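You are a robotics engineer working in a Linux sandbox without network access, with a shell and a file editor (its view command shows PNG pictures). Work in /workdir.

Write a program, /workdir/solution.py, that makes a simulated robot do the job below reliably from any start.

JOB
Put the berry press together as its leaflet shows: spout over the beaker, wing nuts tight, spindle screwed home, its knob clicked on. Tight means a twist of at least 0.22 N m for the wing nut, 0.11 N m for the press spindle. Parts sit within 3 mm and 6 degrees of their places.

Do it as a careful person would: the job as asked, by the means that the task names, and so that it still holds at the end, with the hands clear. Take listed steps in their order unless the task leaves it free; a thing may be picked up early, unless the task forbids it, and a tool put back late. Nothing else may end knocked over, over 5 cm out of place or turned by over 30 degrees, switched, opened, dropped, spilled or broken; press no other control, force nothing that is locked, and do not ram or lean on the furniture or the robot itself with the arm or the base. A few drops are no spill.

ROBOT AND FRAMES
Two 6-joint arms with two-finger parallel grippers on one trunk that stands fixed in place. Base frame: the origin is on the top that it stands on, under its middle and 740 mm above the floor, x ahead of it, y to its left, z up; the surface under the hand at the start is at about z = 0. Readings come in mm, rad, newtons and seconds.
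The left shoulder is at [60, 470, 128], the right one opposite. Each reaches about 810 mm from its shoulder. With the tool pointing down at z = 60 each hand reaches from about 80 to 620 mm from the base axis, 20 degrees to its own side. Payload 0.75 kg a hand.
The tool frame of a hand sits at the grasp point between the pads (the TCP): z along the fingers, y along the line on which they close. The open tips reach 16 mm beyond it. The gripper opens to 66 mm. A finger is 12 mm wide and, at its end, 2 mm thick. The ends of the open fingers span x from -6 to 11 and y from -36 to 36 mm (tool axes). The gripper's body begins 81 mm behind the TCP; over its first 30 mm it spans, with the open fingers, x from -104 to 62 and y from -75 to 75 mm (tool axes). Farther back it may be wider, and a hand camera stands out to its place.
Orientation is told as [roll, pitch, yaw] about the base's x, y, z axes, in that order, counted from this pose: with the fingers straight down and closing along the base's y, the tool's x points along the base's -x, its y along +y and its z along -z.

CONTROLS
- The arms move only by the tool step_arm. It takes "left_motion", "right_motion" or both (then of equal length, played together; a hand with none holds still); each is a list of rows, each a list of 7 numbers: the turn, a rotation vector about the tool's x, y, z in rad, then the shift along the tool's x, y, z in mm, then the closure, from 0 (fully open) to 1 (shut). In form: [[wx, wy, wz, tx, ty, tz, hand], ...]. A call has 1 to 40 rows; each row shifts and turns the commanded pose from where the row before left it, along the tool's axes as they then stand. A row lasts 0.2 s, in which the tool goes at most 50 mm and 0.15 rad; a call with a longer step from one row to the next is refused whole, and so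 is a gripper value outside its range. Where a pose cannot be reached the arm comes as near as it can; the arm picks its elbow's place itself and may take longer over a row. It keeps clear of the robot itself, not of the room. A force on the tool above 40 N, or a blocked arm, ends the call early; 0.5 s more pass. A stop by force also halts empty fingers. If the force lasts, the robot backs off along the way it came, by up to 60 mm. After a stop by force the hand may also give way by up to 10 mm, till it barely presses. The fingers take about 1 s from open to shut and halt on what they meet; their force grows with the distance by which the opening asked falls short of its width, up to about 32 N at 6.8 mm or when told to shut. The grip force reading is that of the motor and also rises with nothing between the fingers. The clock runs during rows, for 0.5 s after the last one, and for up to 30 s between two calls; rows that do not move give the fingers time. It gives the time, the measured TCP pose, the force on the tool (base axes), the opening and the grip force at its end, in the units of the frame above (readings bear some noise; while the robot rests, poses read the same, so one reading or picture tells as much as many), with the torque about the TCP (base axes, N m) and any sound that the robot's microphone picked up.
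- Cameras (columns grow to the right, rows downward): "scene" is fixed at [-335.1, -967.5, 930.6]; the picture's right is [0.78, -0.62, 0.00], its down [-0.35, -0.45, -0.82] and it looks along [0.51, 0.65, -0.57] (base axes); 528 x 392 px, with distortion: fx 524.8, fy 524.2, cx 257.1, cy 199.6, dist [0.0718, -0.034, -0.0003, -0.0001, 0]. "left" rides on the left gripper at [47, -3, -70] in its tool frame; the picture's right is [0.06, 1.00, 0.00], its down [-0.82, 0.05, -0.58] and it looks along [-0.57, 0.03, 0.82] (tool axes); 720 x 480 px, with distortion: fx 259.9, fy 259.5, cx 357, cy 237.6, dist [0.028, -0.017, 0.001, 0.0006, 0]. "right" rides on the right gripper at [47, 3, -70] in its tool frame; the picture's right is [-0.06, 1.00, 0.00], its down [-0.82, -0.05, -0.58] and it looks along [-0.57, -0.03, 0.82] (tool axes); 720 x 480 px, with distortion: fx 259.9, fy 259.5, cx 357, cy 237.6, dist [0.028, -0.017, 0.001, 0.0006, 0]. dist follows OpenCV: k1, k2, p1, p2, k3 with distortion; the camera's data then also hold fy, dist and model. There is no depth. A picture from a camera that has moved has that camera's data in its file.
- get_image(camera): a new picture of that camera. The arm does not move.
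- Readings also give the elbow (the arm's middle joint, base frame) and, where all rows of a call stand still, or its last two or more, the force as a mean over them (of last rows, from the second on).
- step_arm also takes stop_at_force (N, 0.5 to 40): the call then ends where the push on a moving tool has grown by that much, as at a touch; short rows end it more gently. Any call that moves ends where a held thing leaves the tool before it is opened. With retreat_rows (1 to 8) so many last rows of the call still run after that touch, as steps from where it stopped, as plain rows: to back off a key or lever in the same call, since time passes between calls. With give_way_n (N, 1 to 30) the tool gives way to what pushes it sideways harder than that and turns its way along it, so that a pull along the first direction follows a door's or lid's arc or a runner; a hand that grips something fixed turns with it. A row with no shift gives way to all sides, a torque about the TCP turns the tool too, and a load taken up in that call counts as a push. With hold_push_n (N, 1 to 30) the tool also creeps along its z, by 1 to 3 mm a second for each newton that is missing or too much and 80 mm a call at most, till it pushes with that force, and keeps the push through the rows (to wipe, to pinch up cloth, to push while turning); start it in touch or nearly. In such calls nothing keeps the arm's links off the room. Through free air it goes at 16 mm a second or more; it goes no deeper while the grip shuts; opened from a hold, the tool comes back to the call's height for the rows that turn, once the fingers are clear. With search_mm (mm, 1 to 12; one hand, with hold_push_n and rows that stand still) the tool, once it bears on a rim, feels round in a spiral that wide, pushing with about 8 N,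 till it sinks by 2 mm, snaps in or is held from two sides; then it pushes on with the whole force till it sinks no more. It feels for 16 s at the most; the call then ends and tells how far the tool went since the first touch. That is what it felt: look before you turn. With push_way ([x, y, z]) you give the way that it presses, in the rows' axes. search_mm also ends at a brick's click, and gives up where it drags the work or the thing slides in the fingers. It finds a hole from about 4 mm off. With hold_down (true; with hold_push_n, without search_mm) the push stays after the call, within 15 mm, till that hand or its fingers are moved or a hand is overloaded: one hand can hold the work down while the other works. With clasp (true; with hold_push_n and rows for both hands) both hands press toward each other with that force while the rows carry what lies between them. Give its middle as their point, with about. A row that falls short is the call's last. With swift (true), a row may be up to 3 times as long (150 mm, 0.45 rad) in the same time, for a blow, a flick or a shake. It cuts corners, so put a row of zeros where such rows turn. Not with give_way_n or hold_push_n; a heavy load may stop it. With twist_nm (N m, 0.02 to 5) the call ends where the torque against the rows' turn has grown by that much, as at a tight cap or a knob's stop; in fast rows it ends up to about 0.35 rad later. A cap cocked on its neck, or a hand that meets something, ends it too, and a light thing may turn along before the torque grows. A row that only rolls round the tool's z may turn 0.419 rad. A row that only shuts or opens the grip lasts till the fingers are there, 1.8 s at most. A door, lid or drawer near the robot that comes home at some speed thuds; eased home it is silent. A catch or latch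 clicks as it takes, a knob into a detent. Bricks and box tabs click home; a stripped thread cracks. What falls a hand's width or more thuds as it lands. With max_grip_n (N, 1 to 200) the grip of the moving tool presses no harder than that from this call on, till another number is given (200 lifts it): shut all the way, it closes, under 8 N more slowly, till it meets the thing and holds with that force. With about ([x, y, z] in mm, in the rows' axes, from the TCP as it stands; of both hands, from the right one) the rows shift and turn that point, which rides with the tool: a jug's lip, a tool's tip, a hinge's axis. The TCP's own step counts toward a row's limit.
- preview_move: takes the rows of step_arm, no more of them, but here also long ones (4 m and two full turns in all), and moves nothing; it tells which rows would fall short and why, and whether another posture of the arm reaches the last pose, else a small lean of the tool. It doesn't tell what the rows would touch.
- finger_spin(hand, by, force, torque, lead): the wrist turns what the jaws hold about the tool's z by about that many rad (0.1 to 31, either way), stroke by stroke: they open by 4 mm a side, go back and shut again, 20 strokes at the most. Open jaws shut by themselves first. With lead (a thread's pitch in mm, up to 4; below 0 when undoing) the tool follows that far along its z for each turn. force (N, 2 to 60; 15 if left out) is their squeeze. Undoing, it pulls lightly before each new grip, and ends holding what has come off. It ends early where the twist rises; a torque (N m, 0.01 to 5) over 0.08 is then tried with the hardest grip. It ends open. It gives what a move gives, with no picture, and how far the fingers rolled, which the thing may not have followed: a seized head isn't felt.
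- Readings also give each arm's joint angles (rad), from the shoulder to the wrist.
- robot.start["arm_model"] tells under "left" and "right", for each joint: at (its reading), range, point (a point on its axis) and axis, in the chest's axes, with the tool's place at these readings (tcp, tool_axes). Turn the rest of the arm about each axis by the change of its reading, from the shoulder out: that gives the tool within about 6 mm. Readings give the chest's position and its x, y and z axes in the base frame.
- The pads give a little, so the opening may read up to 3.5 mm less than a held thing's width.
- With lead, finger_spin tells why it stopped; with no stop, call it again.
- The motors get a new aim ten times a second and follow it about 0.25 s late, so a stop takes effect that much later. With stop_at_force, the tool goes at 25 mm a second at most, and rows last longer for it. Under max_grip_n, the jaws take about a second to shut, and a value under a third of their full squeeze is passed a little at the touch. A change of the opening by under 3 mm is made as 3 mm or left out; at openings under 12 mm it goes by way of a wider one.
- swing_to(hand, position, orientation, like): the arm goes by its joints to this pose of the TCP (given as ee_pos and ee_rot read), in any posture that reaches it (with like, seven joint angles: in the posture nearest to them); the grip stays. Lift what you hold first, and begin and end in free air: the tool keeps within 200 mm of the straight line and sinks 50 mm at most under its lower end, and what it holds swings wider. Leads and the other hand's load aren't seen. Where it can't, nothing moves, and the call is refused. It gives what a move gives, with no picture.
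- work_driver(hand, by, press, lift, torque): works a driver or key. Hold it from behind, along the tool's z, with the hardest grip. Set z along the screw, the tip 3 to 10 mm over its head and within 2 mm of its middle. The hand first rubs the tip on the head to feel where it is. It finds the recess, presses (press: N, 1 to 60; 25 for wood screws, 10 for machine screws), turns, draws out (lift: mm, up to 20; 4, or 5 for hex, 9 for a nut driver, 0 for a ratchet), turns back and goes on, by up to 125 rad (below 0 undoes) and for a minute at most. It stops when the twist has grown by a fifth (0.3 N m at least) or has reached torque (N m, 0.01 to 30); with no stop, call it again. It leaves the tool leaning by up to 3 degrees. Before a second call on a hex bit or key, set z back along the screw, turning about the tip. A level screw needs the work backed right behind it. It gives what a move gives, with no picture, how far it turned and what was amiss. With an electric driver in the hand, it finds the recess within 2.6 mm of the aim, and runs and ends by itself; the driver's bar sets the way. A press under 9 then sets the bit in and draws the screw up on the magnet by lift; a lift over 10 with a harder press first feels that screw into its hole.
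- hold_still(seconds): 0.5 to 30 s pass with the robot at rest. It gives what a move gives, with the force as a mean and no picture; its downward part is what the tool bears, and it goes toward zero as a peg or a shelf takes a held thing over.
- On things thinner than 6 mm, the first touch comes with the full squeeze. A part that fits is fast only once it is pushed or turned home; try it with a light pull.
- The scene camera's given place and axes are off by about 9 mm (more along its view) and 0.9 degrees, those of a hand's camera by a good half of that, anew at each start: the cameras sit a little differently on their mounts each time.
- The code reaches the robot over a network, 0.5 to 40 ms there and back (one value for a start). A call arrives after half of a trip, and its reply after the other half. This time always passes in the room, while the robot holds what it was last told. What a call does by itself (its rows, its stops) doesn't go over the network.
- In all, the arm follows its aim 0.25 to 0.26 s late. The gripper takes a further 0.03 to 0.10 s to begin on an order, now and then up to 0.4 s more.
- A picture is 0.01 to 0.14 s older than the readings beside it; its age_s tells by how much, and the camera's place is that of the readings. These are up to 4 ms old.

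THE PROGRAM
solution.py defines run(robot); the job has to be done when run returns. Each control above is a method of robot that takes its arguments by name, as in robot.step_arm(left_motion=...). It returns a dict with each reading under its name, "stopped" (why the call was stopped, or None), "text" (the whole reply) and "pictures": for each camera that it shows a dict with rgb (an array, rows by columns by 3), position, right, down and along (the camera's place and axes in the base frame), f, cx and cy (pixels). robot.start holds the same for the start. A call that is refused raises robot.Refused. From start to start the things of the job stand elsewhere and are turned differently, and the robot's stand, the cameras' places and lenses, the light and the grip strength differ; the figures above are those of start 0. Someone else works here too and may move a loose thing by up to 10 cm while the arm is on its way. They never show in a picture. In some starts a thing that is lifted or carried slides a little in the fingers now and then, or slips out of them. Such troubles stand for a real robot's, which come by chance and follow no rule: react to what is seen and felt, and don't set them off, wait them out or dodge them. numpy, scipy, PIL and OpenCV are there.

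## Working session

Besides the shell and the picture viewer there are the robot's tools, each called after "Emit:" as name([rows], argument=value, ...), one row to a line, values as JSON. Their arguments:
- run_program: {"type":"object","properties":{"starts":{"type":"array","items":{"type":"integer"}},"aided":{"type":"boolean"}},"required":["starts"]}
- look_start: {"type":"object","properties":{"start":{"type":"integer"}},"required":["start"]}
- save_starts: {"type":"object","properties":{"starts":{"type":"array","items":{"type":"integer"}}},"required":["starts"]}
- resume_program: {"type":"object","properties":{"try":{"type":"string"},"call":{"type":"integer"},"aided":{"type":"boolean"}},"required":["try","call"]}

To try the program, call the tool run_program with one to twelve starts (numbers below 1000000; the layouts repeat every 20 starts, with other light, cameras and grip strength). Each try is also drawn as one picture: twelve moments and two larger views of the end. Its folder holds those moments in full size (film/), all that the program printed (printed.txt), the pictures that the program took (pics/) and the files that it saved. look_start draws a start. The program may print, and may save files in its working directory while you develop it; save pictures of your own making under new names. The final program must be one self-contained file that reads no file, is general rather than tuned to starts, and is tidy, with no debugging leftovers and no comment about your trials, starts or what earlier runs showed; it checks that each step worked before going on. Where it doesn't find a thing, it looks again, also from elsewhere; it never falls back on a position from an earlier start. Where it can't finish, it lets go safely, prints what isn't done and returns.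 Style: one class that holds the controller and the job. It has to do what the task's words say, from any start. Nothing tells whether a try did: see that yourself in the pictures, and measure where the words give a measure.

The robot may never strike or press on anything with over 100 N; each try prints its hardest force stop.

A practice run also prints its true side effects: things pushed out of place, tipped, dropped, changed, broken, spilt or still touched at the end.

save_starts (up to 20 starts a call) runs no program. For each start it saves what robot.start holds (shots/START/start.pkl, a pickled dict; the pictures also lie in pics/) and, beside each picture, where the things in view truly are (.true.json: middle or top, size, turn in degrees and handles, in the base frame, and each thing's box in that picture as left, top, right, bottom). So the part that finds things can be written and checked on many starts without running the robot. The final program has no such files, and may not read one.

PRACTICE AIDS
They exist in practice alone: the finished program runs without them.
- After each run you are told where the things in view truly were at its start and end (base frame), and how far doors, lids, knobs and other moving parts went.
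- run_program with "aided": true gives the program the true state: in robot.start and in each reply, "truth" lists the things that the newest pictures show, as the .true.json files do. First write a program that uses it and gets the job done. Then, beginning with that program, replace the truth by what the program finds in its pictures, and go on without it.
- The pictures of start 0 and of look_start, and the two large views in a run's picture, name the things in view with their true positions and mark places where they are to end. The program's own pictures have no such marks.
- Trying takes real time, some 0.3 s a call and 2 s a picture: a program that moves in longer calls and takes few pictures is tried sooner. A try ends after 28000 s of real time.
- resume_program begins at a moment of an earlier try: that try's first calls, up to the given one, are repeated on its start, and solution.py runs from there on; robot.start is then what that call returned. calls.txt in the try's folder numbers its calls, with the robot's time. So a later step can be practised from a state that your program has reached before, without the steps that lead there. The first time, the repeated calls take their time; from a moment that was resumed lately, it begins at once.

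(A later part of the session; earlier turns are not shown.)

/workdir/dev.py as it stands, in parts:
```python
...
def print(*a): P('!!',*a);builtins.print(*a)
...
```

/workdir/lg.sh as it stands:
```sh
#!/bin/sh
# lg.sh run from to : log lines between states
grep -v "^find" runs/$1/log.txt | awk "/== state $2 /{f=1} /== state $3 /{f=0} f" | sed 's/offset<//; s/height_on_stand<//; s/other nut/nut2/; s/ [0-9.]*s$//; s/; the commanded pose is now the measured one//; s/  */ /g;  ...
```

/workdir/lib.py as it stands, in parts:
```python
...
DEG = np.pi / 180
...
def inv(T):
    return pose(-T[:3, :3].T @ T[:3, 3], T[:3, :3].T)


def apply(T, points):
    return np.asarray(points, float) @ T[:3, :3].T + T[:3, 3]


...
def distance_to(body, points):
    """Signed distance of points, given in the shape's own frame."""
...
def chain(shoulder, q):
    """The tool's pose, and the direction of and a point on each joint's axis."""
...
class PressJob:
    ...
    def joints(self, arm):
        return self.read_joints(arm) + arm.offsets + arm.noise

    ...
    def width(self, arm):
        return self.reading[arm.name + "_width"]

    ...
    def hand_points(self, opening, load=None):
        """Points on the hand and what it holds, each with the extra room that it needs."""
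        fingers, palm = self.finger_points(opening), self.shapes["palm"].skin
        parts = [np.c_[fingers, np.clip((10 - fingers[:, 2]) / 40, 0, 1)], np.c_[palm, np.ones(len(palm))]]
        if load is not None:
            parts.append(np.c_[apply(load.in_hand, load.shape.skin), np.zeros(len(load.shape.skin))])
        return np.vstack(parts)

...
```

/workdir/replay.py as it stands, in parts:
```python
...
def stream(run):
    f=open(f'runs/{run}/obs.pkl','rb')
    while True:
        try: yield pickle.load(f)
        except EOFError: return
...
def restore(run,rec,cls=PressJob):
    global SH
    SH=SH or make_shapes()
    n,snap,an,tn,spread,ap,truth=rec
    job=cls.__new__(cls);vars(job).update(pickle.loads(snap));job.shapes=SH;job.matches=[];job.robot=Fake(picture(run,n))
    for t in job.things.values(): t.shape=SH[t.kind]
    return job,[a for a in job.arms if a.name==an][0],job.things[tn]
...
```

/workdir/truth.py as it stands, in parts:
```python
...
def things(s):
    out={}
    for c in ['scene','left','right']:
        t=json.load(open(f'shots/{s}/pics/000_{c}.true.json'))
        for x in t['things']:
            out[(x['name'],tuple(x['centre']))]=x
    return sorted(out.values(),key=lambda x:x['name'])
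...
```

Emit:
run_program(starts=[20,25,27,33], aided=true)

```text
start 20: the program ran to its end; ended at 985 s after 387 calls; force stops 0; side effects: none; picture: runs/025_start20/film.png
truly, at the start (base frame, mm): press stand middle [342.0, -73.0, 109.0], turned -90.0 degrees; juice beaker middle [240.0, 273.0, 30.0], turned 68.0 degrees; juice pan middle [407.0, 122.0, 20.0], turned -90.0 degrees; drain disc middle [255.0, 135.0, 21.0], turned -25.0 degrees; stave basket middle [422.0, -258.0, 44.0], turned -90.0 degrees; pressing plate middle [479.0, -420.0, 40.0], turned 85.0 degrees; cross bar middle [326.0, -308.0, 20.0], turned -90.0 degrees; wing nut middle [505.0, -19.0, 11.0], turned -161.0 degrees; wing nut middle [205.0, -89.0, 17.0], turned 126.0 degrees; press spindle middle [349.0, 249.0, 21.0], turned -83.0 degrees; spindle knob middle [233.0, -306.0, 21.0], turned -122.0 degrees; spindle block middle [441.0, 239.0, 24.0], turned -90.0 degrees; berry press board middle [347.0, -73.0, 5.0], turned -90.0 degrees; berry press leaflet middle [614.0, 246.0, 133.0], turned -88.0 degrees
truly, at the end (base frame, mm): press stand middle [342.0, -73.0, 109.0], turned -90.0 degrees; juice beaker middle [276.0, -73.0, 41.0], turned 98.0 degrees; juice pan middle [358.0, -72.0, 82.0], turned -93.0 degrees; drain disc middle [372.0, -72.0, 87.0], turned -127.0 degrees; stave basket middle [373.0, -72.0, 110.0], turned -93.0 degrees; pressing plate middle [372.0, -72.0, 130.0], turned 121.0 degrees; cross bar middle [373.0, -72.0, 185.0], turned -90.0 degrees; wing nut middle [511.0, -18.0, 8.0], turned 133.0 degrees; wing nut middle [372.0, 12.0, 203.0], turned -161.0 degrees; press spindle middle [371.0, 248.0, 22.0], turned -9.0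 degrees; spindle knob middle [233.0, -306.0, 21.0], turned -122.0 degrees; spindle block middle [441.0, 239.0, 24.0], turned -90.0 degrees
The nut needs another try: the fingers missed the nut
The nut needs another try: the left arm was stopped: stopped in row 4 (left hand): the held thing left the tool; the commanded pose is now the measured one
The nut needs another try: no grip takes the nut to its seat
The nut needs another try: no grip takes the nut to its seat
The nut needs another try: no grip takes the nut to its seat
The nut needs another try: no grip takes the nut to its seat
The nut needs another try: no grip takes the nut to its seat
The nut needs another try: no grip takes the nut to its seat
The nut needs another try: no grip takes the nut to its seat
Stopped, as the nut could not be fitted. Not done: nut, spindle, knob

start 25: the program ran to its end; ended at 1533 s after 600 calls; force stops 0; side effects: none; picture: runs/025_start25/film.png
truly, at the start (base frame, mm): press stand middle [335.0, 80.0, 109.0], turned -90.0 degrees; juice beaker middle [228.0, 444.0, 26.0], turned -120.0 degrees; juice pan middle [393.0, 284.0, 20.0], turned -84.0 degrees; drain disc middle [214.0, 337.0, 21.0], turned -114.0 degrees; stave basket middle [448.0, -106.0, 44.0], turned -19.0 degrees; pressing plate middle [412.0, -251.0, 40.0], turned -120.0 degrees; cross bar middle [318.0, -155.0, 20.0], turned -90.0 degrees; wing nut middle [178.0, 174.0, 11.0], turned 125.0 degrees; wing nut middle [230.0, -186.0, 17.0], turned -167.0 degrees; press spindle middle [353.0, 379.0, 21.0], turned 131.0 degrees; spindle knob middle [178.0, -260.0, 18.0], turned 15.0 degrees; berry press board middle [340.0, 80.0, 5.0], turned -90.0 degrees; spindle block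 middle [435.0, 392.0, 24.0], turned -90.0 degrees; berry press leaflet middle [610.0, 380.0, 133.0], turned -90.0 degrees
truly, at the end (base frame, mm): press stand middle [335.0, 81.0, 109.0], turned -90.0 degrees; juice beaker middle [270.0, 81.0, 41.0], turned -152.0 degrees; juice pan middle [349.0, 81.0, 82.0], turned -90.0 degrees; drain disc middle [364.0, 81.0, 87.0], turned -137.0 degrees; stave basket middle [364.0, 81.0, 110.0], turned 2.0 degrees; pressing plate middle [366.0, 82.0, 130.0], turned -62.0 degrees; cross bar middle [366.0, 81.0, 185.0], turned -90.0 degrees; wing nut middle [365.0, 166.0, 203.0], turned 91.0 degrees; wing nut middle [365.0, -4.0, 203.0], turned -146.0 degrees; press spindle middle [366.0, 81.0, 208.0], turned 146.0 degrees; spindle knob middle [366.0, 81.0, 251.0], turned -111.0 degrees; spindle block middle [435.0, 392.0, 24.0], turned -90.0 degrees; berry press leaflet middle [610.0, 380.0, 133.0], turned -90.0 degrees
The nut needs another try: the left arm was stopped: stopped in row 17 (left hand): the held thing left the tool; the commanded pose is now the measured one
The spindle needs another try: no grip takes the spindle to its seat
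The spindle needs another try: the spindle is not where it was
The spindle needs another try: the spindle is not where it was

start 27: the program crashed; ended at 1020 s after 416 calls; force stops 0; side effects: berry press nut1 is still touched; picture: runs/025_start27/film.png
truly, at the start (base frame, mm): press stand middle [283.0, 22.0, 109.0], turned -91.0 degrees; juice beaker middle [300.0, 353.0, 30.0], turned 37.0 degrees; juice pan middle [352.0, 216.0, 20.0], turned -91.0 degrees; drain disc middle [149.0, 193.0, 21.0], turned -118.0 degrees; stave basket middle [359.0, -165.0, 44.0], turned -91.0 degrees; pressing plate middle [414.0, -285.0, 40.0], turned 119.0 degrees; cross bar middle [261.0, -213.0, 20.0], turned -91.0 degrees; wing nut middle [145.0, -68.0, 17.0], turned -171.0 degrees; wing nut middle [411.0, 14.0, 17.0], turned -92.0 degrees; press spindle middle [390.0, 332.0, 58.0], turned -91.0 degrees; spindle knob middle [182.0, -276.0, 21.0], turned -91.0 degrees; berry press board middle [288.0, 22.0, 5.0], turned -91.0 degrees; spindle block middle [390.0, 332.0, 24.0], turned -91.0 degrees; berry press leaflet middle [562.0, 358.0, 133.0], turned -89.0 degrees
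truly, at the end (base frame, mm): press stand middle [274.0, 33.0, 109.0], turned -98.0 degrees; juice beaker middle [209.0, 42.0, 41.0], turned 57.0 degrees; juice pan middle [289.0, 32.0, 82.0], turned -97.0 degrees; drain disc middle [304.0, 31.0, 87.0], turned -114.0 degrees; stave basket middle [303.0, 31.0, 110.0], turned -106.0 degrees; pressing plate middle [303.0, 30.0, 130.0], turned 142.0 degrees; cross bar middle [304.0, 29.0, 185.0], turned -98.0 degrees; wing nut middle [315.0, 114.0, 203.0], turned 106.0 degrees; wing nut middle [261.0, -419.0, 310.0], turned 1.0 degrees; press spindle middle [390.0, 332.0, 58.0], turned -91.0 degrees; spindle knob middle [182.0, -275.0, 21.0], turned -91.0 degrees; berry press board middle [289.0, 22.0, 5.0], turned -91.0 degrees; spindle block middle [390.0, 332.0, 24.0], turned -91.0 degrees; berry press leaflet middle [562.0, 358.0, 133.0], turned -89.0 degrees
The basket needs another try: the right arm was stopped: stopped in row 6 (right hand): the held thing left the tool; the commanded pose is now the measured one
The nut needs another try: no free way for the left arm
The nut needs another try: no free way for the left arm
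The nut needs another try: no free way for the left arm
The nut needs another try: no free way for the left arm
The nut needs another try: the stand is not where it was
Traceback (most recent call last):
  File "solution.py", line 1888, in run
    if not RESUME: return Dev(Proxy(robot)).run()
                          ~~~~~~~~~~~~~~~~~~~~~^^
  File "solution.py", line 1793, in run
    self.persist(self.assemble, steps[0])
    ~~~~~~~~~~~~^^^^^^^^^^^^^^^^^^^^^^^^^
  File "solution.py", line 1881, in persist
    return super().persist(step,subject)
           ~~~~~~~~~~~~~~~^^^^^^^^^^^^^^
  File "solution.py", line 1759, in persist
    self.recover()
    ~~~~~~~~~~~~^^
  File "solution.py", line 1752, in recover
    self.locate(thing)
    ~~~~~~~~~~~^^^^^^^
  File "solution.py", line 1407, in locate
    rating = self.find(thing, views, (0, BOARD_TOP, BASE_TOP))
  File "solution.py", line 1871, in find
    t=time.time();r=super().find(th,views,*a);P('find',th.name,f'{r:.2f} {time.time()-t:.0f}s',None if th.pose is None else (centre(th),round(angle(th.pose[:3,2],Z)/DEG)));return r
                    ~~~~~~~~~~~~^^^^^^^^^^^^^
  File "solution.py", line 1331, in find
    rating = self.rate(thing, views)
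  File "solution.py", line 1313, in rate
    self.adjust(views, [(thing, doubt(8, 6))], (5, 3, 2, 1.2, 0.8), noise=1e-6)
    ~~~~~~~~~~~^^^^^^^^^^^^^^^^^^^^^^^^^^^^^^^^^^^^^^^^^^^^^^^^^^^^^^^^^^^^^^^^
  File "solution.py", line 1172, in adjust
    thing.pose = twisted(thing.pose, J @ step, apply(thing.pose, thing.shape.middle))
                                               ~~~~~^^^^^^^^^^^^^^^^^^^^^^^^^^^^^^^^
  File "solution.py", line 45, in apply
    return np.asarray(points, float) @ T[:3, :3].T + T[:3, 3]
                                       ~^^^^^^^^
TypeError: 'NoneType' object is not subscriptable

start 33: the program ran to its end; ended at 1146 s after 485 calls; force stops 0; side effects: none; picture: runs/025_start33/film.png
truly, at the start (base frame, mm): press stand middle [262.0, 37.0, 109.0], turned 87.0 degrees; juice beaker middle [260.0, 378.0, 30.0], turned -49.0 degrees; juice pan middle [389.0, 229.0, 20.0], turned -90.0 degrees; drain disc middle [185.0, 215.0, 21.0], turned 72.0 degrees; stave basket middle [466.0, -143.0, 44.0], turned -98.0 degrees; pressing plate middle [423.0, -254.0, 40.0], turned 5.0 degrees; cross bar middle [303.0, -290.0, 20.0], turned 113.0 degrees; wing nut middle [468.0, 42.0, 17.0], turned -86.0 degrees; wing nut middle [340.0, -113.0, 17.0], turned -117.0 degrees; press spindle middle [395.0, 489.0, 13.0], turned 141.0 degrees; spindle knob middle [197.0, -291.0, 21.0], turned -127.0 degrees; berry press board middle [329.0, 34.0, 5.0], turned -90.0 degrees; spindle block middle [424.0, 346.0, 24.0], turned -90.0 degrees
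truly, at the end (base frame, mm): press stand middle [262.0, 37.0, 109.0], turned 86.0 degrees; juice beaker middle [327.0, 33.0, 41.0], turned -52.0 degrees; juice pan middle [248.0, 38.0, 82.0], turned 86.0 degrees; stave basket middle [233.0, 40.0, 110.0], turned -45.0 degrees; pressing plate middle [232.0, 41.0, 130.0], turned 4.0 degrees; cross bar middle [232.0, 38.0, 185.0], turned 86.0 degrees; wing nut middle [237.0, 124.0, 203.0], turned 71.0 degrees; wing nut middle [226.0, -46.0, 203.0], turned -138.0 degrees; press spindle middle [232.0, 38.0, 208.0], turned -41.0 degrees; spindle knob middle [232.0, 38.0, 251.0], turned -57.0 degrees; spindle block middle [424.0, 346.0, 24.0], turned -90.0 degrees; berry press leaflet middle [600.0, 393.0, 133.0], turned -90.0 degrees
The plate needs another try: the plate is not where it was
```

```bash
cd /workdir; head -40 runs/025_start20/log.txt | grep -v "^find" | sed 's/  */ /g' | awk '/== state 0/{exit} {print}' | cut -c1-170; echo; sh lg.sh 025_start20 6 X 160 | grep -v " roll " | cut -c1-160;  grep "^find nut" runs/025_start20/log.txt | head -20
```

```text
plan right cost 6.75 w 40 pick lean 14 place lean 10 halfway True
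49 t129 r take nut sc 0.55/102 w56.0 at [208.2 -88.5 15. ] tilt 88.4 err [ 3.2 0.5 -2. ] tilt 90 0.8s
51 t131 r take nut sc 0.51/144 w56.0 at [208.3 -88.6 16.8] tilt 88.5 err [ 3.3 0.4 -0.2] tilt 90 0.9s
55 t137 r track nut sc 0.50/152 w38.7 at [208. -87.6 55.3] tilt 89.4 err [ 2. 0.4 -0.7] tilt 91 slid 2.1mm 1.2deg 0.8s
57 t142 r track nut sc 0.59/145 w38.7 at [ 249.3 -391. 58.1] tilt 89.9 err [ 0.3 -0. 1.1] tilt 91 slid 2.0mm 1.6deg 1.1s
59 t144 r track nut sc 0.51/156 w38.7 at [ 246. -392.8 27.8] tilt 91.8 err [0. 0.2 0.8] tilt 92 slid 2.0mm 2.5deg 0.8s
63 t149 r set_down nut sc 0.54/106 w55.7 at [ 248.9 -391.3 16.9] tilt 91.4 err [ 0.9 0.7 -0.1] tilt 90 0.8s
plan right cost 15.05 w 32.0 pick lean 30 place lean 30 halfway True
66 t164 r take other nut sc 0.51/109 w47.7 at [506.7 -20.7 12.7] tilt 70.3 err [ 1.7 -1.7 1.7] tilt 72 0.9s
68 t167 r take other nut sc 0.54/125 w47.7 at [507.7 -21. 12.9] tilt 70.7 err [ 2.7 -2. 1.9] tilt 72 0.9s
!! The nut needs another try: the fingers missed the nut
plan left cost 14.35 w 32.0 pick lean 30 place lean 30 halfway True
83 t227 l take other nut sc 0.58/106 w48.0 at [507.9 -7.7 10. ] tilt 91.7 err [ 0.9 -0.7 1. ] tilt 90 1.0s
85 t229 l take other nut sc 0.58/132 w48.0 at [507.5 -7.1 10.9] tilt 89.7 err [ 0.5 -0.1 1.9] tilt 90 1.2s
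 # 90 ['stopped in row 4 (left hand): the held thing left the tool; the commanded pose is now the measured one']
!! The nut needs another try: the left arm was stopped: stopped in row 4 (left hand): the held thing left the tool; the commanded pose is now the measured one

== state 6 nut call 268 real 1137
plan right cost 3.92 w 40 pick lean 31 place lean 60 halfway True
271 t644 r take nut sc 0.57/109 w55.7 at [248.3 -391.3 19.6] tilt 95.6 err [0.3 0.7 2.6] tilt 90
273 t646 r take nut sc 0.56/128 w55.7 at [248.6 -391. 19.4] tilt 95.5 err [0.6 1. 2.4] tilt 90
277 t652 r track nut sc 0.61/131 w38.7 at [247.6 -391.5 57.5] tilt 91.7 err [0.6 0.5 1.5] tilt 90 slid 0.8mm 4.0deg
279 t661 r track nut sc 0.62/131 w38.7 at [368.2 -390.8 57.7] tilt 1.1 err [0.2 -0.8 2.7] tilt 2 slid 0.7mm 4.8deg
281 t664 r track nut sc 0.63/133 w38.7 at [367.8 -390.9 31.3] tilt 0.2 err [-0.2 -0.9 3.3] tilt 1 slid 0.6mm 5.0deg
285 t668 r set_down nut sc 0.59/108 w55.7 at [367.6 -390.7 23.2] tilt 1.7 err [0.6 0.3 3.2] tilt 0
plan right cost 0.63 w 16.4 pick lean 25 place lean 25 halfway False
288 t681 r take nut sc 0.54/93 w32.7 at [366.8 -390.3 21.3] tilt 1.5 err [-0.2 0.7 1.3] tilt 0
290 t683 r take nut sc 0.49/121 w32.7 at [366.7 -391.4 22.7] tilt 1.1 err [-0.3 -0.4 2.7] tilt 0
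295 t690 r track nut sc 0.49/116 w15.5 at [369.2 -393.1 64.2] tilt 0.2 err [0.2 -0.1 2.2] tilt 0 slid 1.4mm 1.0deg
297 t698 r track nut sc 0.54/116 w15.5 off [0.1 0.7 22.6] tilt 1.3 yaw -29 | st 0.32/48 err [0.2 1.4 0.8] tilt 1 slid 1.1mm 2.2deg
299 t700 r track nut sc 0.52/116 w15.5 off [-1.5 -0.6 12.1] tilt 0.3 yaw -30 | st 0.33/50 err [-0.5 1. 0.3] tilt 1 slid 1.2mm 2.1deg
301 t702 r track nut sc 0.52/117 w15.5 off [-0.6 -0.4 11.6] tilt 0.3 yaw -30 | st 0.32/49 err [-0.5 1.1 -0.2] tilt 1 slid 1.3mm 2.1deg
303 t704 r track nut sc 0.55/118 w15.5 off [0.4 -0.6 5.8] tilt 0.5 yaw -30 | st 0.30/44 err [0.5 1. 1. ] tilt 1 slid 1.1mm 2.3deg
305 t709 r track nut sc 0.51/113 w15.6 off [0.9 0.4 1.4] tilt 0.7 yaw -30 | st 0.32/49 err [0.8 1.1 0.6] tilt 0 slid 1.4mm 2.7deg
307 t711 r track nut sc 0.50/113 w15.6 off [0.2 0.1 1.4] tilt 0.3 yaw -30 | st 0.31/46 err [1.3 0.7 0.6] tilt 1 slid 1.4mm 2.7deg
310 t715 r sits nut sc 0.50/87 w26.6 off [0.7 -0. 1.7] tilt 1.4 yaw -30 | st 0.33/50 err [1.4 0.5 1.9] tilt 0
311 t715 r sits nut sc 0.48/85 w26.6 off [-0.9 0.5 0.4] tilt 0.0 yaw -31 | st 0.35/51 err [0.1 1.1 0.6] tilt 0
315 t731 l tighten_nut nut sc 0.65/107 w54.1 off [-1.2 0.5 -0.8] tilt 0.2 yaw -30 | st 0.57/164 err [-0.1 1.3 -0.6] tilt 0
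326 t776 l tighten_nut nut sc 0.59/121 w54.0 off [-0.7 0.6 -3.3] tilt 0.2 yaw -51 | st 0.56/181 err [-0.6 1.4 -1.1] tilt 0
338 t817 l tighten_nut nut sc 0.59/123 w54.1 off [-0.7 0.6 -5.6] tilt 0.3 yaw -49 | st 0.56/186 err [-0.5 1.5 -1.4] tilt 0
351 t864 l tighten_nut nut sc 0.57/115 w53.7 off [-0.6 0.6 -8.2] tilt 0.2 yaw -50 | st 0.56/189 err [-0.5 1.5 -1. ] tilt 0
 # 356 ['stopped in row 6 (left hand): the torque grew by the amount asked']
363 t879 l tighten_nut nut sc 0.55/117 w53.7 off [-0.4 0.6 -8.5] tilt 0.2 yaw 109 | st 0.53/255 err [-0.2 1.6 -1.4] tilt 0
== state 7 nut call 364 real 1578
!! The nut needs another try: no grip takes the nut to its seat
!! The nut needs another try: no grip takes the nut to its seat
!! The nut needs another try: no grip takes the nut to its seat
!! The nut needs another try: no grip takes the nut to its seat
!! The nut needs another try: no grip takes the nut to its seat
!! The nut needs another try: no grip takes the nut to its seat
!! The nut needs another try: no grip takes the nut to its seat
!! Stopped, as the nut could not be fitted. Not done: nut, spindle, knob
real 1714
find nut 0.56 25s (array([204.5, -89.3,  18.8]), 86)
```

```bash
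cd /workdir && head -60 runs/025_start27/log.txt | grep -v "^find" | sed 's/  */ /g' | awk '/== state 0/{exit} {print}' | cut -c1-150; echo; sh lg.sh 025_start27 6 X 160 | grep -v " roll \|^ File\|^ .*\^\^" | cut -c1-160 | head -70
```

```text
plan right cost 5.73 w 40 pick lean 21 place lean 70 halfway True
49 t136 r take nut sc 0.67/91 w56.0 at [144.9 -68.7 16.6] tilt 93.3 err [-0.1 -0.7 -0.4] tilt 90 1.1s
51 t138 r take nut sc 0.64/107 w56.0 at [144.2 -68.3 17.2] tilt 90.3 err [-0.8 -0.3 0.2] tilt 90 0.9s
56 t145 r track nut sc 0.61/118 w38.7 at [144.6 -68.6 57. ] tilt 88.3 err [-0.4 -0.6 1. ] tilt 90 slid 1.0mm 3.1deg 0.8s
59 t159 r track nut sc 0.58/110 w38.7 at [ 168. -163.2 58.9] tilt 1.2 err [ 2. -0.2 1.9] tilt 2 slid 1.1mm 0.8deg 1.0s
61 t161 r track nut sc 0.59/118 w38.7 at [ 168.1 -164.9 29.8] tilt 1.4 err [3.1 0.1 1.8] tilt 1 slid 1.0mm 2.3deg 0.8s
65 t166 r set_down nut sc 0.67/84 w55.7 at [ 165.9 -163.9 21.6] tilt 0.5 err [1.9 0.1 1.6] tilt 0 0.7s
plan left cost 7.54 w 40 pick lean 3 place lean 0 halfway True
70 t217 l take other nut sc 0.63/98 w56.0 at [408.5 17.9 18.8] tilt 89.4 err [-2.5 3.9 1.8] tilt 90 1.1s
72 t219 l take other nut sc 0.63/130 w56.0 at [408. 18.3 19.6] tilt 89.2 err [-3. 4.3 2.6] tilt 90 0.8s
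77 t227 l track other nut sc 0.64/137 w38.7 at [407.8 15. 60.3] tilt 89.5 err [-4.2 3. 2.3] tilt 90 slid 1.3mm 1.7deg 1.1s
79 t235 l track other nut sc 0.60/137 w38.7 at [209.5 296.7 56.4] tilt 90.6 err [-6.5 1.7 0.4] tilt 92 slid 1.5mm 1.2deg 1.2s
81 t238 l track other nut sc 0.58/137 w38.7 at [208.6 294.6 27.3] tilt 90.1 err [-6.4 0.6 0.3] tilt 91 slid 1.3mm 1.1deg 0.8s
85 t243 l set_down other nut sc 0.59/106 w55.7 at [209.1 295.3 17.4] tilt 87.6 err [-5.9 1.3 0.4] tilt 90 0.8s

== state 6 nut call 295 real 1126
plan left cost 0.58 w 16.4 pick lean 25 place lean 25 halfway False
299 t687 l take nut sc 0.68/87 w32.0 at [164.2 -164.7 21.6] tilt 1.5 err [0.2 -0.7 1.6] tilt 0
301 t689 l take nut sc 0.65/111 w32.0 at [164.9 -164.1 22.4] tilt 1.0 err [0.9 -0.1 2.4] tilt 0
305 t695 l track nut sc 0.63/111 w15.4 at [164.4 -165.3 61.2] tilt 0.6 err [-0.6 -0.3 2.2] tilt 0 slid 1.3mm 0.9deg
307 t701 l track nut sc 0.62/111 w15.4 off [1.7 -0.7 19. ] tilt 0.4 yaw -135 | st 0.56/278 err [-0.8 -2.7 0.8] tilt 1 slid 1.3mm 0.6deg
309 t704 l track nut sc 0.62/111 w15.4 off [0.9 -1. 11.8] tilt 0.3 yaw -135 | st 0.58/313 err [-0.8 -2.8 1.6] tilt 1 slid 1.4mm 0.7deg
311 t706 l track nut sc 0.63/111 w15.4 off [0.3 -0.6 14.2] tilt 0.5 yaw -135 | st 0.58/306 err [-0.3 -3.5 1.1] tilt 1 slid 1.3mm 0.8deg
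313 t709 l track nut sc 0.60/111 w15.4 off [-0.7 -0.4 1.2] tilt 1.0 yaw -135 | st 0.58/328 err [-1.4 -3. 2. ] tilt 0 slid 1.3mm 1.0deg
315 t711 l track nut sc 0.60/105 w15.4 off [-0.6 -0.2 1.1] tilt 0.8 yaw -136 | st 0.58/327 err [-1.3 -2.8 1.9] tilt 0 slid 1.2mm 1.8deg
318 t715 l sits nut sc 0.66/86 w26.6 off [-0.6 -0.1 0.9] tilt 1.2 yaw -136 | st 0.61/314 err [-1.2 -2.7 1.8] tilt 0
319 t715 l sits nut sc 0.63/84 w26.6 off [-0. 0.6 0.2] tilt 0.0 yaw -135 | st 0.61/314 err [-0.7 -2.2 1.1] tilt 0
322 t722 l tighten_nut nut sc 0.61/116 w53.4 off [-0.1 0.5 -0.5] tilt 0.2 yaw -135 | st 0.57/340 err [-0.7 -2.2 0.4] tilt 0
333 t759 l tighten_nut nut sc 0.58/133 w54.1 off [-0.8 0.2 -1.2] tilt 0.9 yaw -58 | st 0.57/151 err [-1.5 -1.3 1.6] tilt 0
345 t799 l tighten_nut nut sc 0.54/131 w53.8 off [-0.8 0.1 -3.9] tilt 0.8 yaw -54 | st 0.54/163 err [-1.5 -1.3 1. ] tilt 0
356 t836 l tighten_nut nut sc 0.56/133 w53.4 off [-0.7 0.3 -6.2] tilt 0.8 yaw -54 | st 0.56/164 err [-1.4 -1.1 1.7] tilt 0
 # 359 ['stopped in row 11 (left hand): the torque grew by the amount asked']
367 t852 l tighten_nut nut sc 0.58/128 w54.1 off [-0.4 0.2 -6.2] tilt 0.5 yaw 23 | st 0.55/386 err [-1. -1.3 1.7] tilt 0
== state 7 nut call 368 real 1441
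plan left cost 3.11 w 40 pick lean 28 place lean 60 halfway True
371 t872 l take nut2 sc 0.64/100 w57.0 at [209. 295.9 17.4] tilt 91.6 err [-6. 1.9 0.4] tilt 90
373 t874 l take nut2 sc 0.62/123 w57.0 at [209.6 295.7 17.8] tilt 91.7 err [-5.4 1.7 0.8] tilt 90
379 t883 l track nut2 sc 0.61/128 w38.4 at [203.6 299. 52.3] tilt 90.8 err [-6.4 2. 0.3] tilt 89 slid 3.1mm 6.9deg
382 t901 l track nut2 sc 0.70/127 w38.1 at [325.7 -212.8 57.6] tilt 4.9 err [1.7 1.2 5.6] tilt 5 slid 3.0mm 11.5deg
384 t903 l track nut2 sc 0.70/133 w38.1 at [327.1 -215.9 34. ] tilt 0.7 err [1.1 1.1 6. ] tilt 1 slid 2.9mm 12.0deg
388 t908 l set_down nut2 sc 0.74/90 w56.0 at [329.4 -217. 25.6] tilt 0.1 err [2.4 0. 5.6] tilt 0
plan right cost 0.17 w 16.4 pick lean 5 place lean 5 halfway False
!! The nut needs another try: no free way for the left arm
plan right cost 0.17 w 16.4 pick lean 5 place lean 5 halfway False
!! The nut needs another try: no free way for the left arm
plan right cost 0.17 w 16.4 pick lean 5 place lean 5 halfway False
!! The nut needs another try: no free way for the left arm
plan right cost 0.17 w 16.4 pick lean 5 place lean 5 halfway False
!! The nut needs another try: no free way for the left arm
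plan right cost 0.17 w 16.4 pick lean 5 place lean 5 halfway False
401 t978 r take nut2 sc 0.64/95 w32.6 at [329.5 -213.6 21.5] tilt 1.1 err [2.5 3.4 1.5] tilt 0
403 t980 r take nut2 sc 0.62/126 w32.6 at [329. -214.1 22.4] tilt 0.6 err [2. 2.9 2.4] tilt 0
407 t986 r track nut2 sc 0.64/124 w15.4 at [329.7 -214.3 62.4] tilt 0.3 err [1.7 2.7 2.4] tilt 0 slid 0.6mm 0.6deg
!! The nut needs another try: the stand is not where it was
Traceback (most recent call last):
TypeError: 'NoneType' object is not subscriptable

real 1726
```

```bash
cd /workdir && sed -n '67,74p;84,92p' runs/025_start20/replies.txt | cut -c1-170; echo; sed -n '380,398p' runs/025_start27/replies.txt | cut -c1-170; python3 - <<'E'
import cv2,numpy as np,glob
ims=[cv2.imread(f'/workdir/runs/025_start20/o{n:04d}.jpg')[60:420,150:570] for n in (66,68,83,85)]
a=np.hstack(ims)
ims=[cv2.resize(cv2.imread(f'/workdir/runs/025_start27/o{n:04d}.jpg'),(560,373)) for n in (382,388,409)]
cv2.imwrite('/workdir/v/a.png',np.vstack([a,np.hstack(ims)]))
E
ls runs/025_start27/o04* runs/025_start27/film
```

```text
67 step_arm {'right_motion': 6} 166.6 [506.7, -29.3, 29.6] [-0.03, -0.503, 1.885] F [-0.9, -0.3, 1.4] T [-0.15, 0.11, 0.09] w 47.7 0.1 []
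68 get_image {'camera': 'right'} None None None F None T None w None None 
69 step_arm {'right_motion': 5} 168.4 [506.1, -25.4, 22.1] [-0.038, -0.495, 1.887] F [-0.3, -1.0, 3.2] T [-0.1, 0.24, 0.12] w 47.7 0.1 []
70 step_arm {'right_motion': 3} 169.5 [506.0, -25.4, 22.0] [-0.035, -0.495, 1.89] F [-6.9, -5.3, 2.5] T [0.0, 0.02, -0.01] w 47.6 0.1 []
71 step_arm {'right_motion': 3} 170.7 [506.1, -25.2, 21.9] [-0.028, -0.492, 1.886] F [-9.1, -6.4, 3.9] T [0.14, 0.0, -0.09] w 47.5 0.1 []
72 step_arm {'right_motion': 4, 'max_grip_n': 25} 173.2 [505.5, -25.2, 18.2] [-0.024, -0.485, 1.89] F [1.4, 0.5, 1.6] T [-0.02, 0.11, 0.0] w 0.0 19.8 []
73 step_arm {'right_motion': 2, 'max_grip_n': 200} 174.8 [523.1, -42.4, 15.7] [-0.033, -0.482, 1.855] F [4.4, -0.9, -0.3] T [0.05, 0.01, -0.03] w 46.9 0.0 []
74 step_arm {'right_motion': 8} 176.9 [527.4, -65.8, 48.3] [-0.026, -0.475, 1.853] F [8.7, 5.4, -2.3] T [0.11, -0.08, -0.09] w 47.9 0.2 []
84 step_arm {'left_motion': 7} 228.9 [504.3, -0.5, 35.1] [0.002, -0.588, -1.072] F [0.5, -1.8, 2.4] T [0.14, 0.08, -0.07] w 48.0 0.0 []
85 get_image {'camera': 'left'} None None None F None T None w None None 
86 step_arm {'left_motion': 5} 230.8 [507.2, -6.2, 27.8] [0.007, -0.557, -1.077] F [-7.9, 7.5, 2.7] T [-0.13, -0.04, 0.03] w 48.0 0.0 []
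87 step_arm {'left_motion': 3} 231.9 [507.3, -6.4, 27.8] [0.012, -0.555, -1.082] F [-6.2, 7.6, 2.8] T [-0.11, 0.01, 0.02] w 48.0 0.1 []
88 step_arm {'left_motion': 3} 233.1 [507.5, -7.1, 27.9] [0.008, -0.55, -1.084] F [-6.9, 8.1, 3.2] T [-0.1, 0.02, 0.0] w 47.9 0.0 []
89 step_arm {'left_motion': 4, 'max_grip_n': 25} 235.4 [503.3, -11.7, 27.8] [0.005, -0.555, -1.091] F [-1.1, 1.0, 5.2] T [0.04, 0.12, -0.04] w 12.2 24.2 []
90 step_arm {'left_motion': 8} 237.1 [502.2, -11.0, 39.4] [-0.002, -0.548, -1.088] F [-2.4, 1.0, -0.1] T [-0.06, -0.12, 0.04] w 0.0 12.4 ['stopped in row 4 (left hand): t
91 swing_to {'hand': 'left'} 237.8 [502.1, -10.9, 39.3] [-0.002, -0.548, -1.088] F [4.4, -5.0, 0.8] T [0.02, -0.01, 0.03] w 0.0 12.3 []
92 step_arm {'left_motion': 8} 241.5 [500.5, -10.0, 76.4] [-0.007, -0.543, -1.089] F [1.1, -1.1, -3.5] T [-0.13, -0.07, 0.04] w 0.0 11.6 []

380 step_arm {'left_motion': 40} 896.9 [155.5, -238.5, 334.5] [-1.229, -1.211, -0.122] F [0.3, 7.7, -0.8] T [-0.16, -0.04, -0.08] w 38.1 20.5 []
381 step_arm {'left_motion': 16} 900.7 [302.9, -216.1, 69.3] [-0.346, -1.012, -0.555] F [-0.3, 4.0, 1.8] T [-0.08, 0.03, -0.06] w 38.1 20.7 []
382 get_image {'camera': 'left'} None None None F None T None w None None 
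383 step_arm {'left_motion': 8} 903.2 [304.1, -217.2, 44.2] [-0.503, -0.984, -0.407] F [1.0, -0.3, 1.5] T [0.08, 0.01, 0.17] w 38.1 20.0 []
384 get_image {'camera': 'left'} None None None F None T None w None None 
385 step_arm {'left_motion': 5} 905.1 [306.0, -217.9, 36.6] [-0.494, -0.982, -0.466] F [-1.3, 2.3, 6.6] T [0.18, -0.01, 0.18] w 38.1 20.2 []
386 step_arm {'left_motion': 2, 'max_grip_n': 200} 906.2 [305.9, -217.4, 34.3] [-0.492, -0.985, -0.469] F [0.1, -1.9, 4.0] T [0.12, -0.09, 0.16] w 56.0 0.0 []
387 step_arm {'left_motion': 8} 908.4 [267.4, -189.8, 40.7] [-0.459, -0.96, -0.538] F [6.3, -29.4, -16.4] T [-0.35, 0.21, -0.74] w 56.0 0.1 []
388 get_image {'camera': 'left'} None None None F None T None w None None 
389 step_arm {'right_motion': 2, 'max_grip_n': 200} 912.2 [263.8, -418.2, 322.0] [0.202, 0.153, 0.119] F [-0.9, 0.6, -0.9] T [0.04, -0.03, 0.0] w 32.6 0.0 []
390 step_arm {'left_motion': 5} 919.1 [267.4, -190.8, 62.9] [-0.478, -0.965, -0.513] F [0.4, -3.7, -3.5] T [0.02, 0.01, 0.06] w 56.0 0.0 []
391 step_arm {'right_motion': 2, 'max_grip_n': 200} 923.6 [263.9, -418.2, 322.2] [0.202, 0.153, 0.119] F [0.4, -0.1, 0.6] T [0.04, -0.04, 0.02] w 32.6 0.1 []
392 step_arm {'left_motion': 5} 930.6 [268.4, -191.8, 87.8] [-0.49, -0.976, -0.499] F [1.5, -0.2, -4.1] T [-0.08, 0.06, -0.14] w 56.0 0.1 []
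393 step_arm {'right_motion': 2, 'max_grip_n': 200} 935.1 [263.9, -418.2, 322.3] [0.202, 0.153, 0.119] F [-0.5, 0.7, -0.4] T [0.03, 0.03, 0.01] w 32.6 0.1 []
394 step_arm {'left_motion': 5} 942.7 [249.7, -182.5, 98.4] [-0.49, -0.978, -0.518] F [0.3, -12.1, -6.4] T [0.12, -0.08, -0.05] w 56.0 0.0 []
395 step_arm {'right_motion': 2, 'max_grip_n': 200} 947.1 [263.9, -418.2, 322.3] [0.201, 0.154, 0.119] F [0.4, -0.6, -0.2] T [0.03, 0.02, 0.01] w 32.6 0.1 []
396 step_arm {'left_motion': 7} 954.5 [230.8, -152.0, 118.3] [-0.499, -0.97, -0.511] F [1.3, -7.7, -3.5] T [-0.06, 0.1, -0.14] w 56.0 0.1 []
397 step_arm {'right_motion': 2, 'max_grip_n': 200} 959.0 [263.9, -418.2, 322.3] [0.201, 0.154, 0.119] F [-1.0, 0.4, 0.3] T [0.01, -0.02, 0.03] w 32.6 0.1 []
398 step_arm {'left_motion': 40} 970.8 [415.3, 298.1, 373.5] [-0.26, -0.227, 0.134] F [3.9, -2.0, 1.9] T [-0.04, -0.15, 0.02] w 56.0 0.0 []
runs/025_start27/o0401.jpg
runs/025_start27/o0403.jpg
runs/025_start27/o0407.jpg

runs/025_start27/film:
00_0s.png
01_24s.png
02_66s.png
03_92s.png
04_156s.png
05_254s.png
06_318s.png
07_442s.png
08_549s.png
09_687s.png
10_947s.png
11_1020s.png[ WARN:0@0.033] global loadsave.cpp:275 findDecoder imread_('/workdir/runs/025_start27/o0409.jpg'): can't open/read file: check file path/integrity
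Traceback (most recent call last):
  File "<stdin>", line 4, in <module>
cv2.error: OpenCV(4.12.0) /io/opencv/modules/imgproc/src/resize.cpp:4208: error: (-215:Assertion failed) !ssize.empty() in function 'resize'
```

```bash
cd /workdir && python3 - <<'E'
import cv2,numpy as np,glob
ims=[cv2.imread(f'/workdir/runs/025_start20/o{n:04d}.jpg')[60:420,150:570] for n in (66,68,83,85)]
a=np.hstack(ims)
ims=[cv2.resize(cv2.imread(f'/workdir/runs/025_start27/o{n:04d}.jpg'),(560,373)) for n in (384,388)]
im=cv2.imread('/workdir/runs/025_start27/film/10_947s.png');ims.append(cv2.resize(im[60:300,100:460],(560,373),interpolation=cv2.INTER_CUBIC))
cv2.imwrite('/workdir/v/a.png',np.vstack([a,np.hstack(ims)]))
E
cat > t40.py <<'E'
from replay import *
run='025_start27'
for rec in stream(run):
    if rec[0] not in (382,384,388): continue
    job,arm,th=restore(run,rec)
    room=job.room([th]);hand=job.hand_points(job.width(arm));q=job.joints(arm)
    T,_,J=chain(arm.shoulder,q);pts=apply(T,hand[:,:3]);d=distance_to(room,pts)-hand[:,3];fa=np.linspace(*J[2:4],8)
    print(rec[0],q/DEG,'goal',arm.goal/DEG,'noise',arm.noise/DEG,T[:3,3],'el',J[2],'wr',J[3],'hand',d.min(),hand[d.argmin()],'fore',distance_to(room,fa)-38)
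    m=hand[:,2]<-100;print('   wrist box',d[m].min(),hand[m][d[m].argmin()],pts[m][d[m].argmin()])
st=job.things['stand'].pose;print(apply(st,[[85,0,199],[-85,0,199]]),arm.offsets/DEG)
print('posts in tool',apply(inv(T),apply(st,[[85,0,199],[-85,0,199],[103,0,183],[-103,0,183]])))
E
python3 t40.py
```

```text
382 [-74.5  53.3 -36.9  52.2  26.2 -69.6] goal [-74.5  53.5 -37.6  52.4  26.5 -70. ] noise [0. 0. 0. 0. 0. 0.] [ 320.1 -205.5   71.8] el [133.9 203.9 259.5] wr [210.9 -73.3 174.6] hand 8.230350494384766 [  17.2   75.2 -106.     1. ] fore [42. 42. 42. 42. 42. 42. 42. 42.]
   wrist box 8.230350494384766 [  17.2   75.2 -106.     1. ] [309.1 -78.6 103.1]
384 [-73.9  55.3 -35.3  59.6  21.8 -82.3] goal [-73.8  55.5 -35.3  58.3  21.8 -80.8] noise [0. 0. 0. 0. 0. 0.] [ 322.2 -207.6   47.9] el [137.8 200.4 249.8] wr [215.9 -70.3 146.9] hand 8.65442943572998 [  17.2   75.2 -106.     1. ] fore [42.  42.  42.  42.  42.  42.  40.  40.1]
   wrist box 8.65442943572998 [  17.2   75.2 -106.     1. ] [310.1 -79.1  70.6]
388 [-75.2  47.2 -19.4  75.4  16.2 -97.1] goal [-74.1  45.7 -18.9  74.8  17.  -96.9] noise [0. 0. 0. 0. 0. 0.] [ 288.7 -182.6   46.9] el [126.7 218.2 288.3] wr [194.7 -38.5 148.7] hand -1.8481113910675049 [ -29.    73.8 -108.     1. ] fore [42.  42.  42.  42.  42.  42.  42.  39.1]
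   wrist box -1.8481113910675049 [ -29.    73.8 -108.     1. ] [306.9 -67.1 112.3]
[[309.9 -62.4 209.7]
 [310.8 107.6 210. ]] [ 0.8 -0.2 -0.7 -0.1  3.7  2.8]
posts in tool [[-110.8   60.6 -159.6]
 [ -61.2  167.8 -281.8]
 [-102.6   52.4 -138.4]
 [ -42.6  182.3 -286.6]]
```

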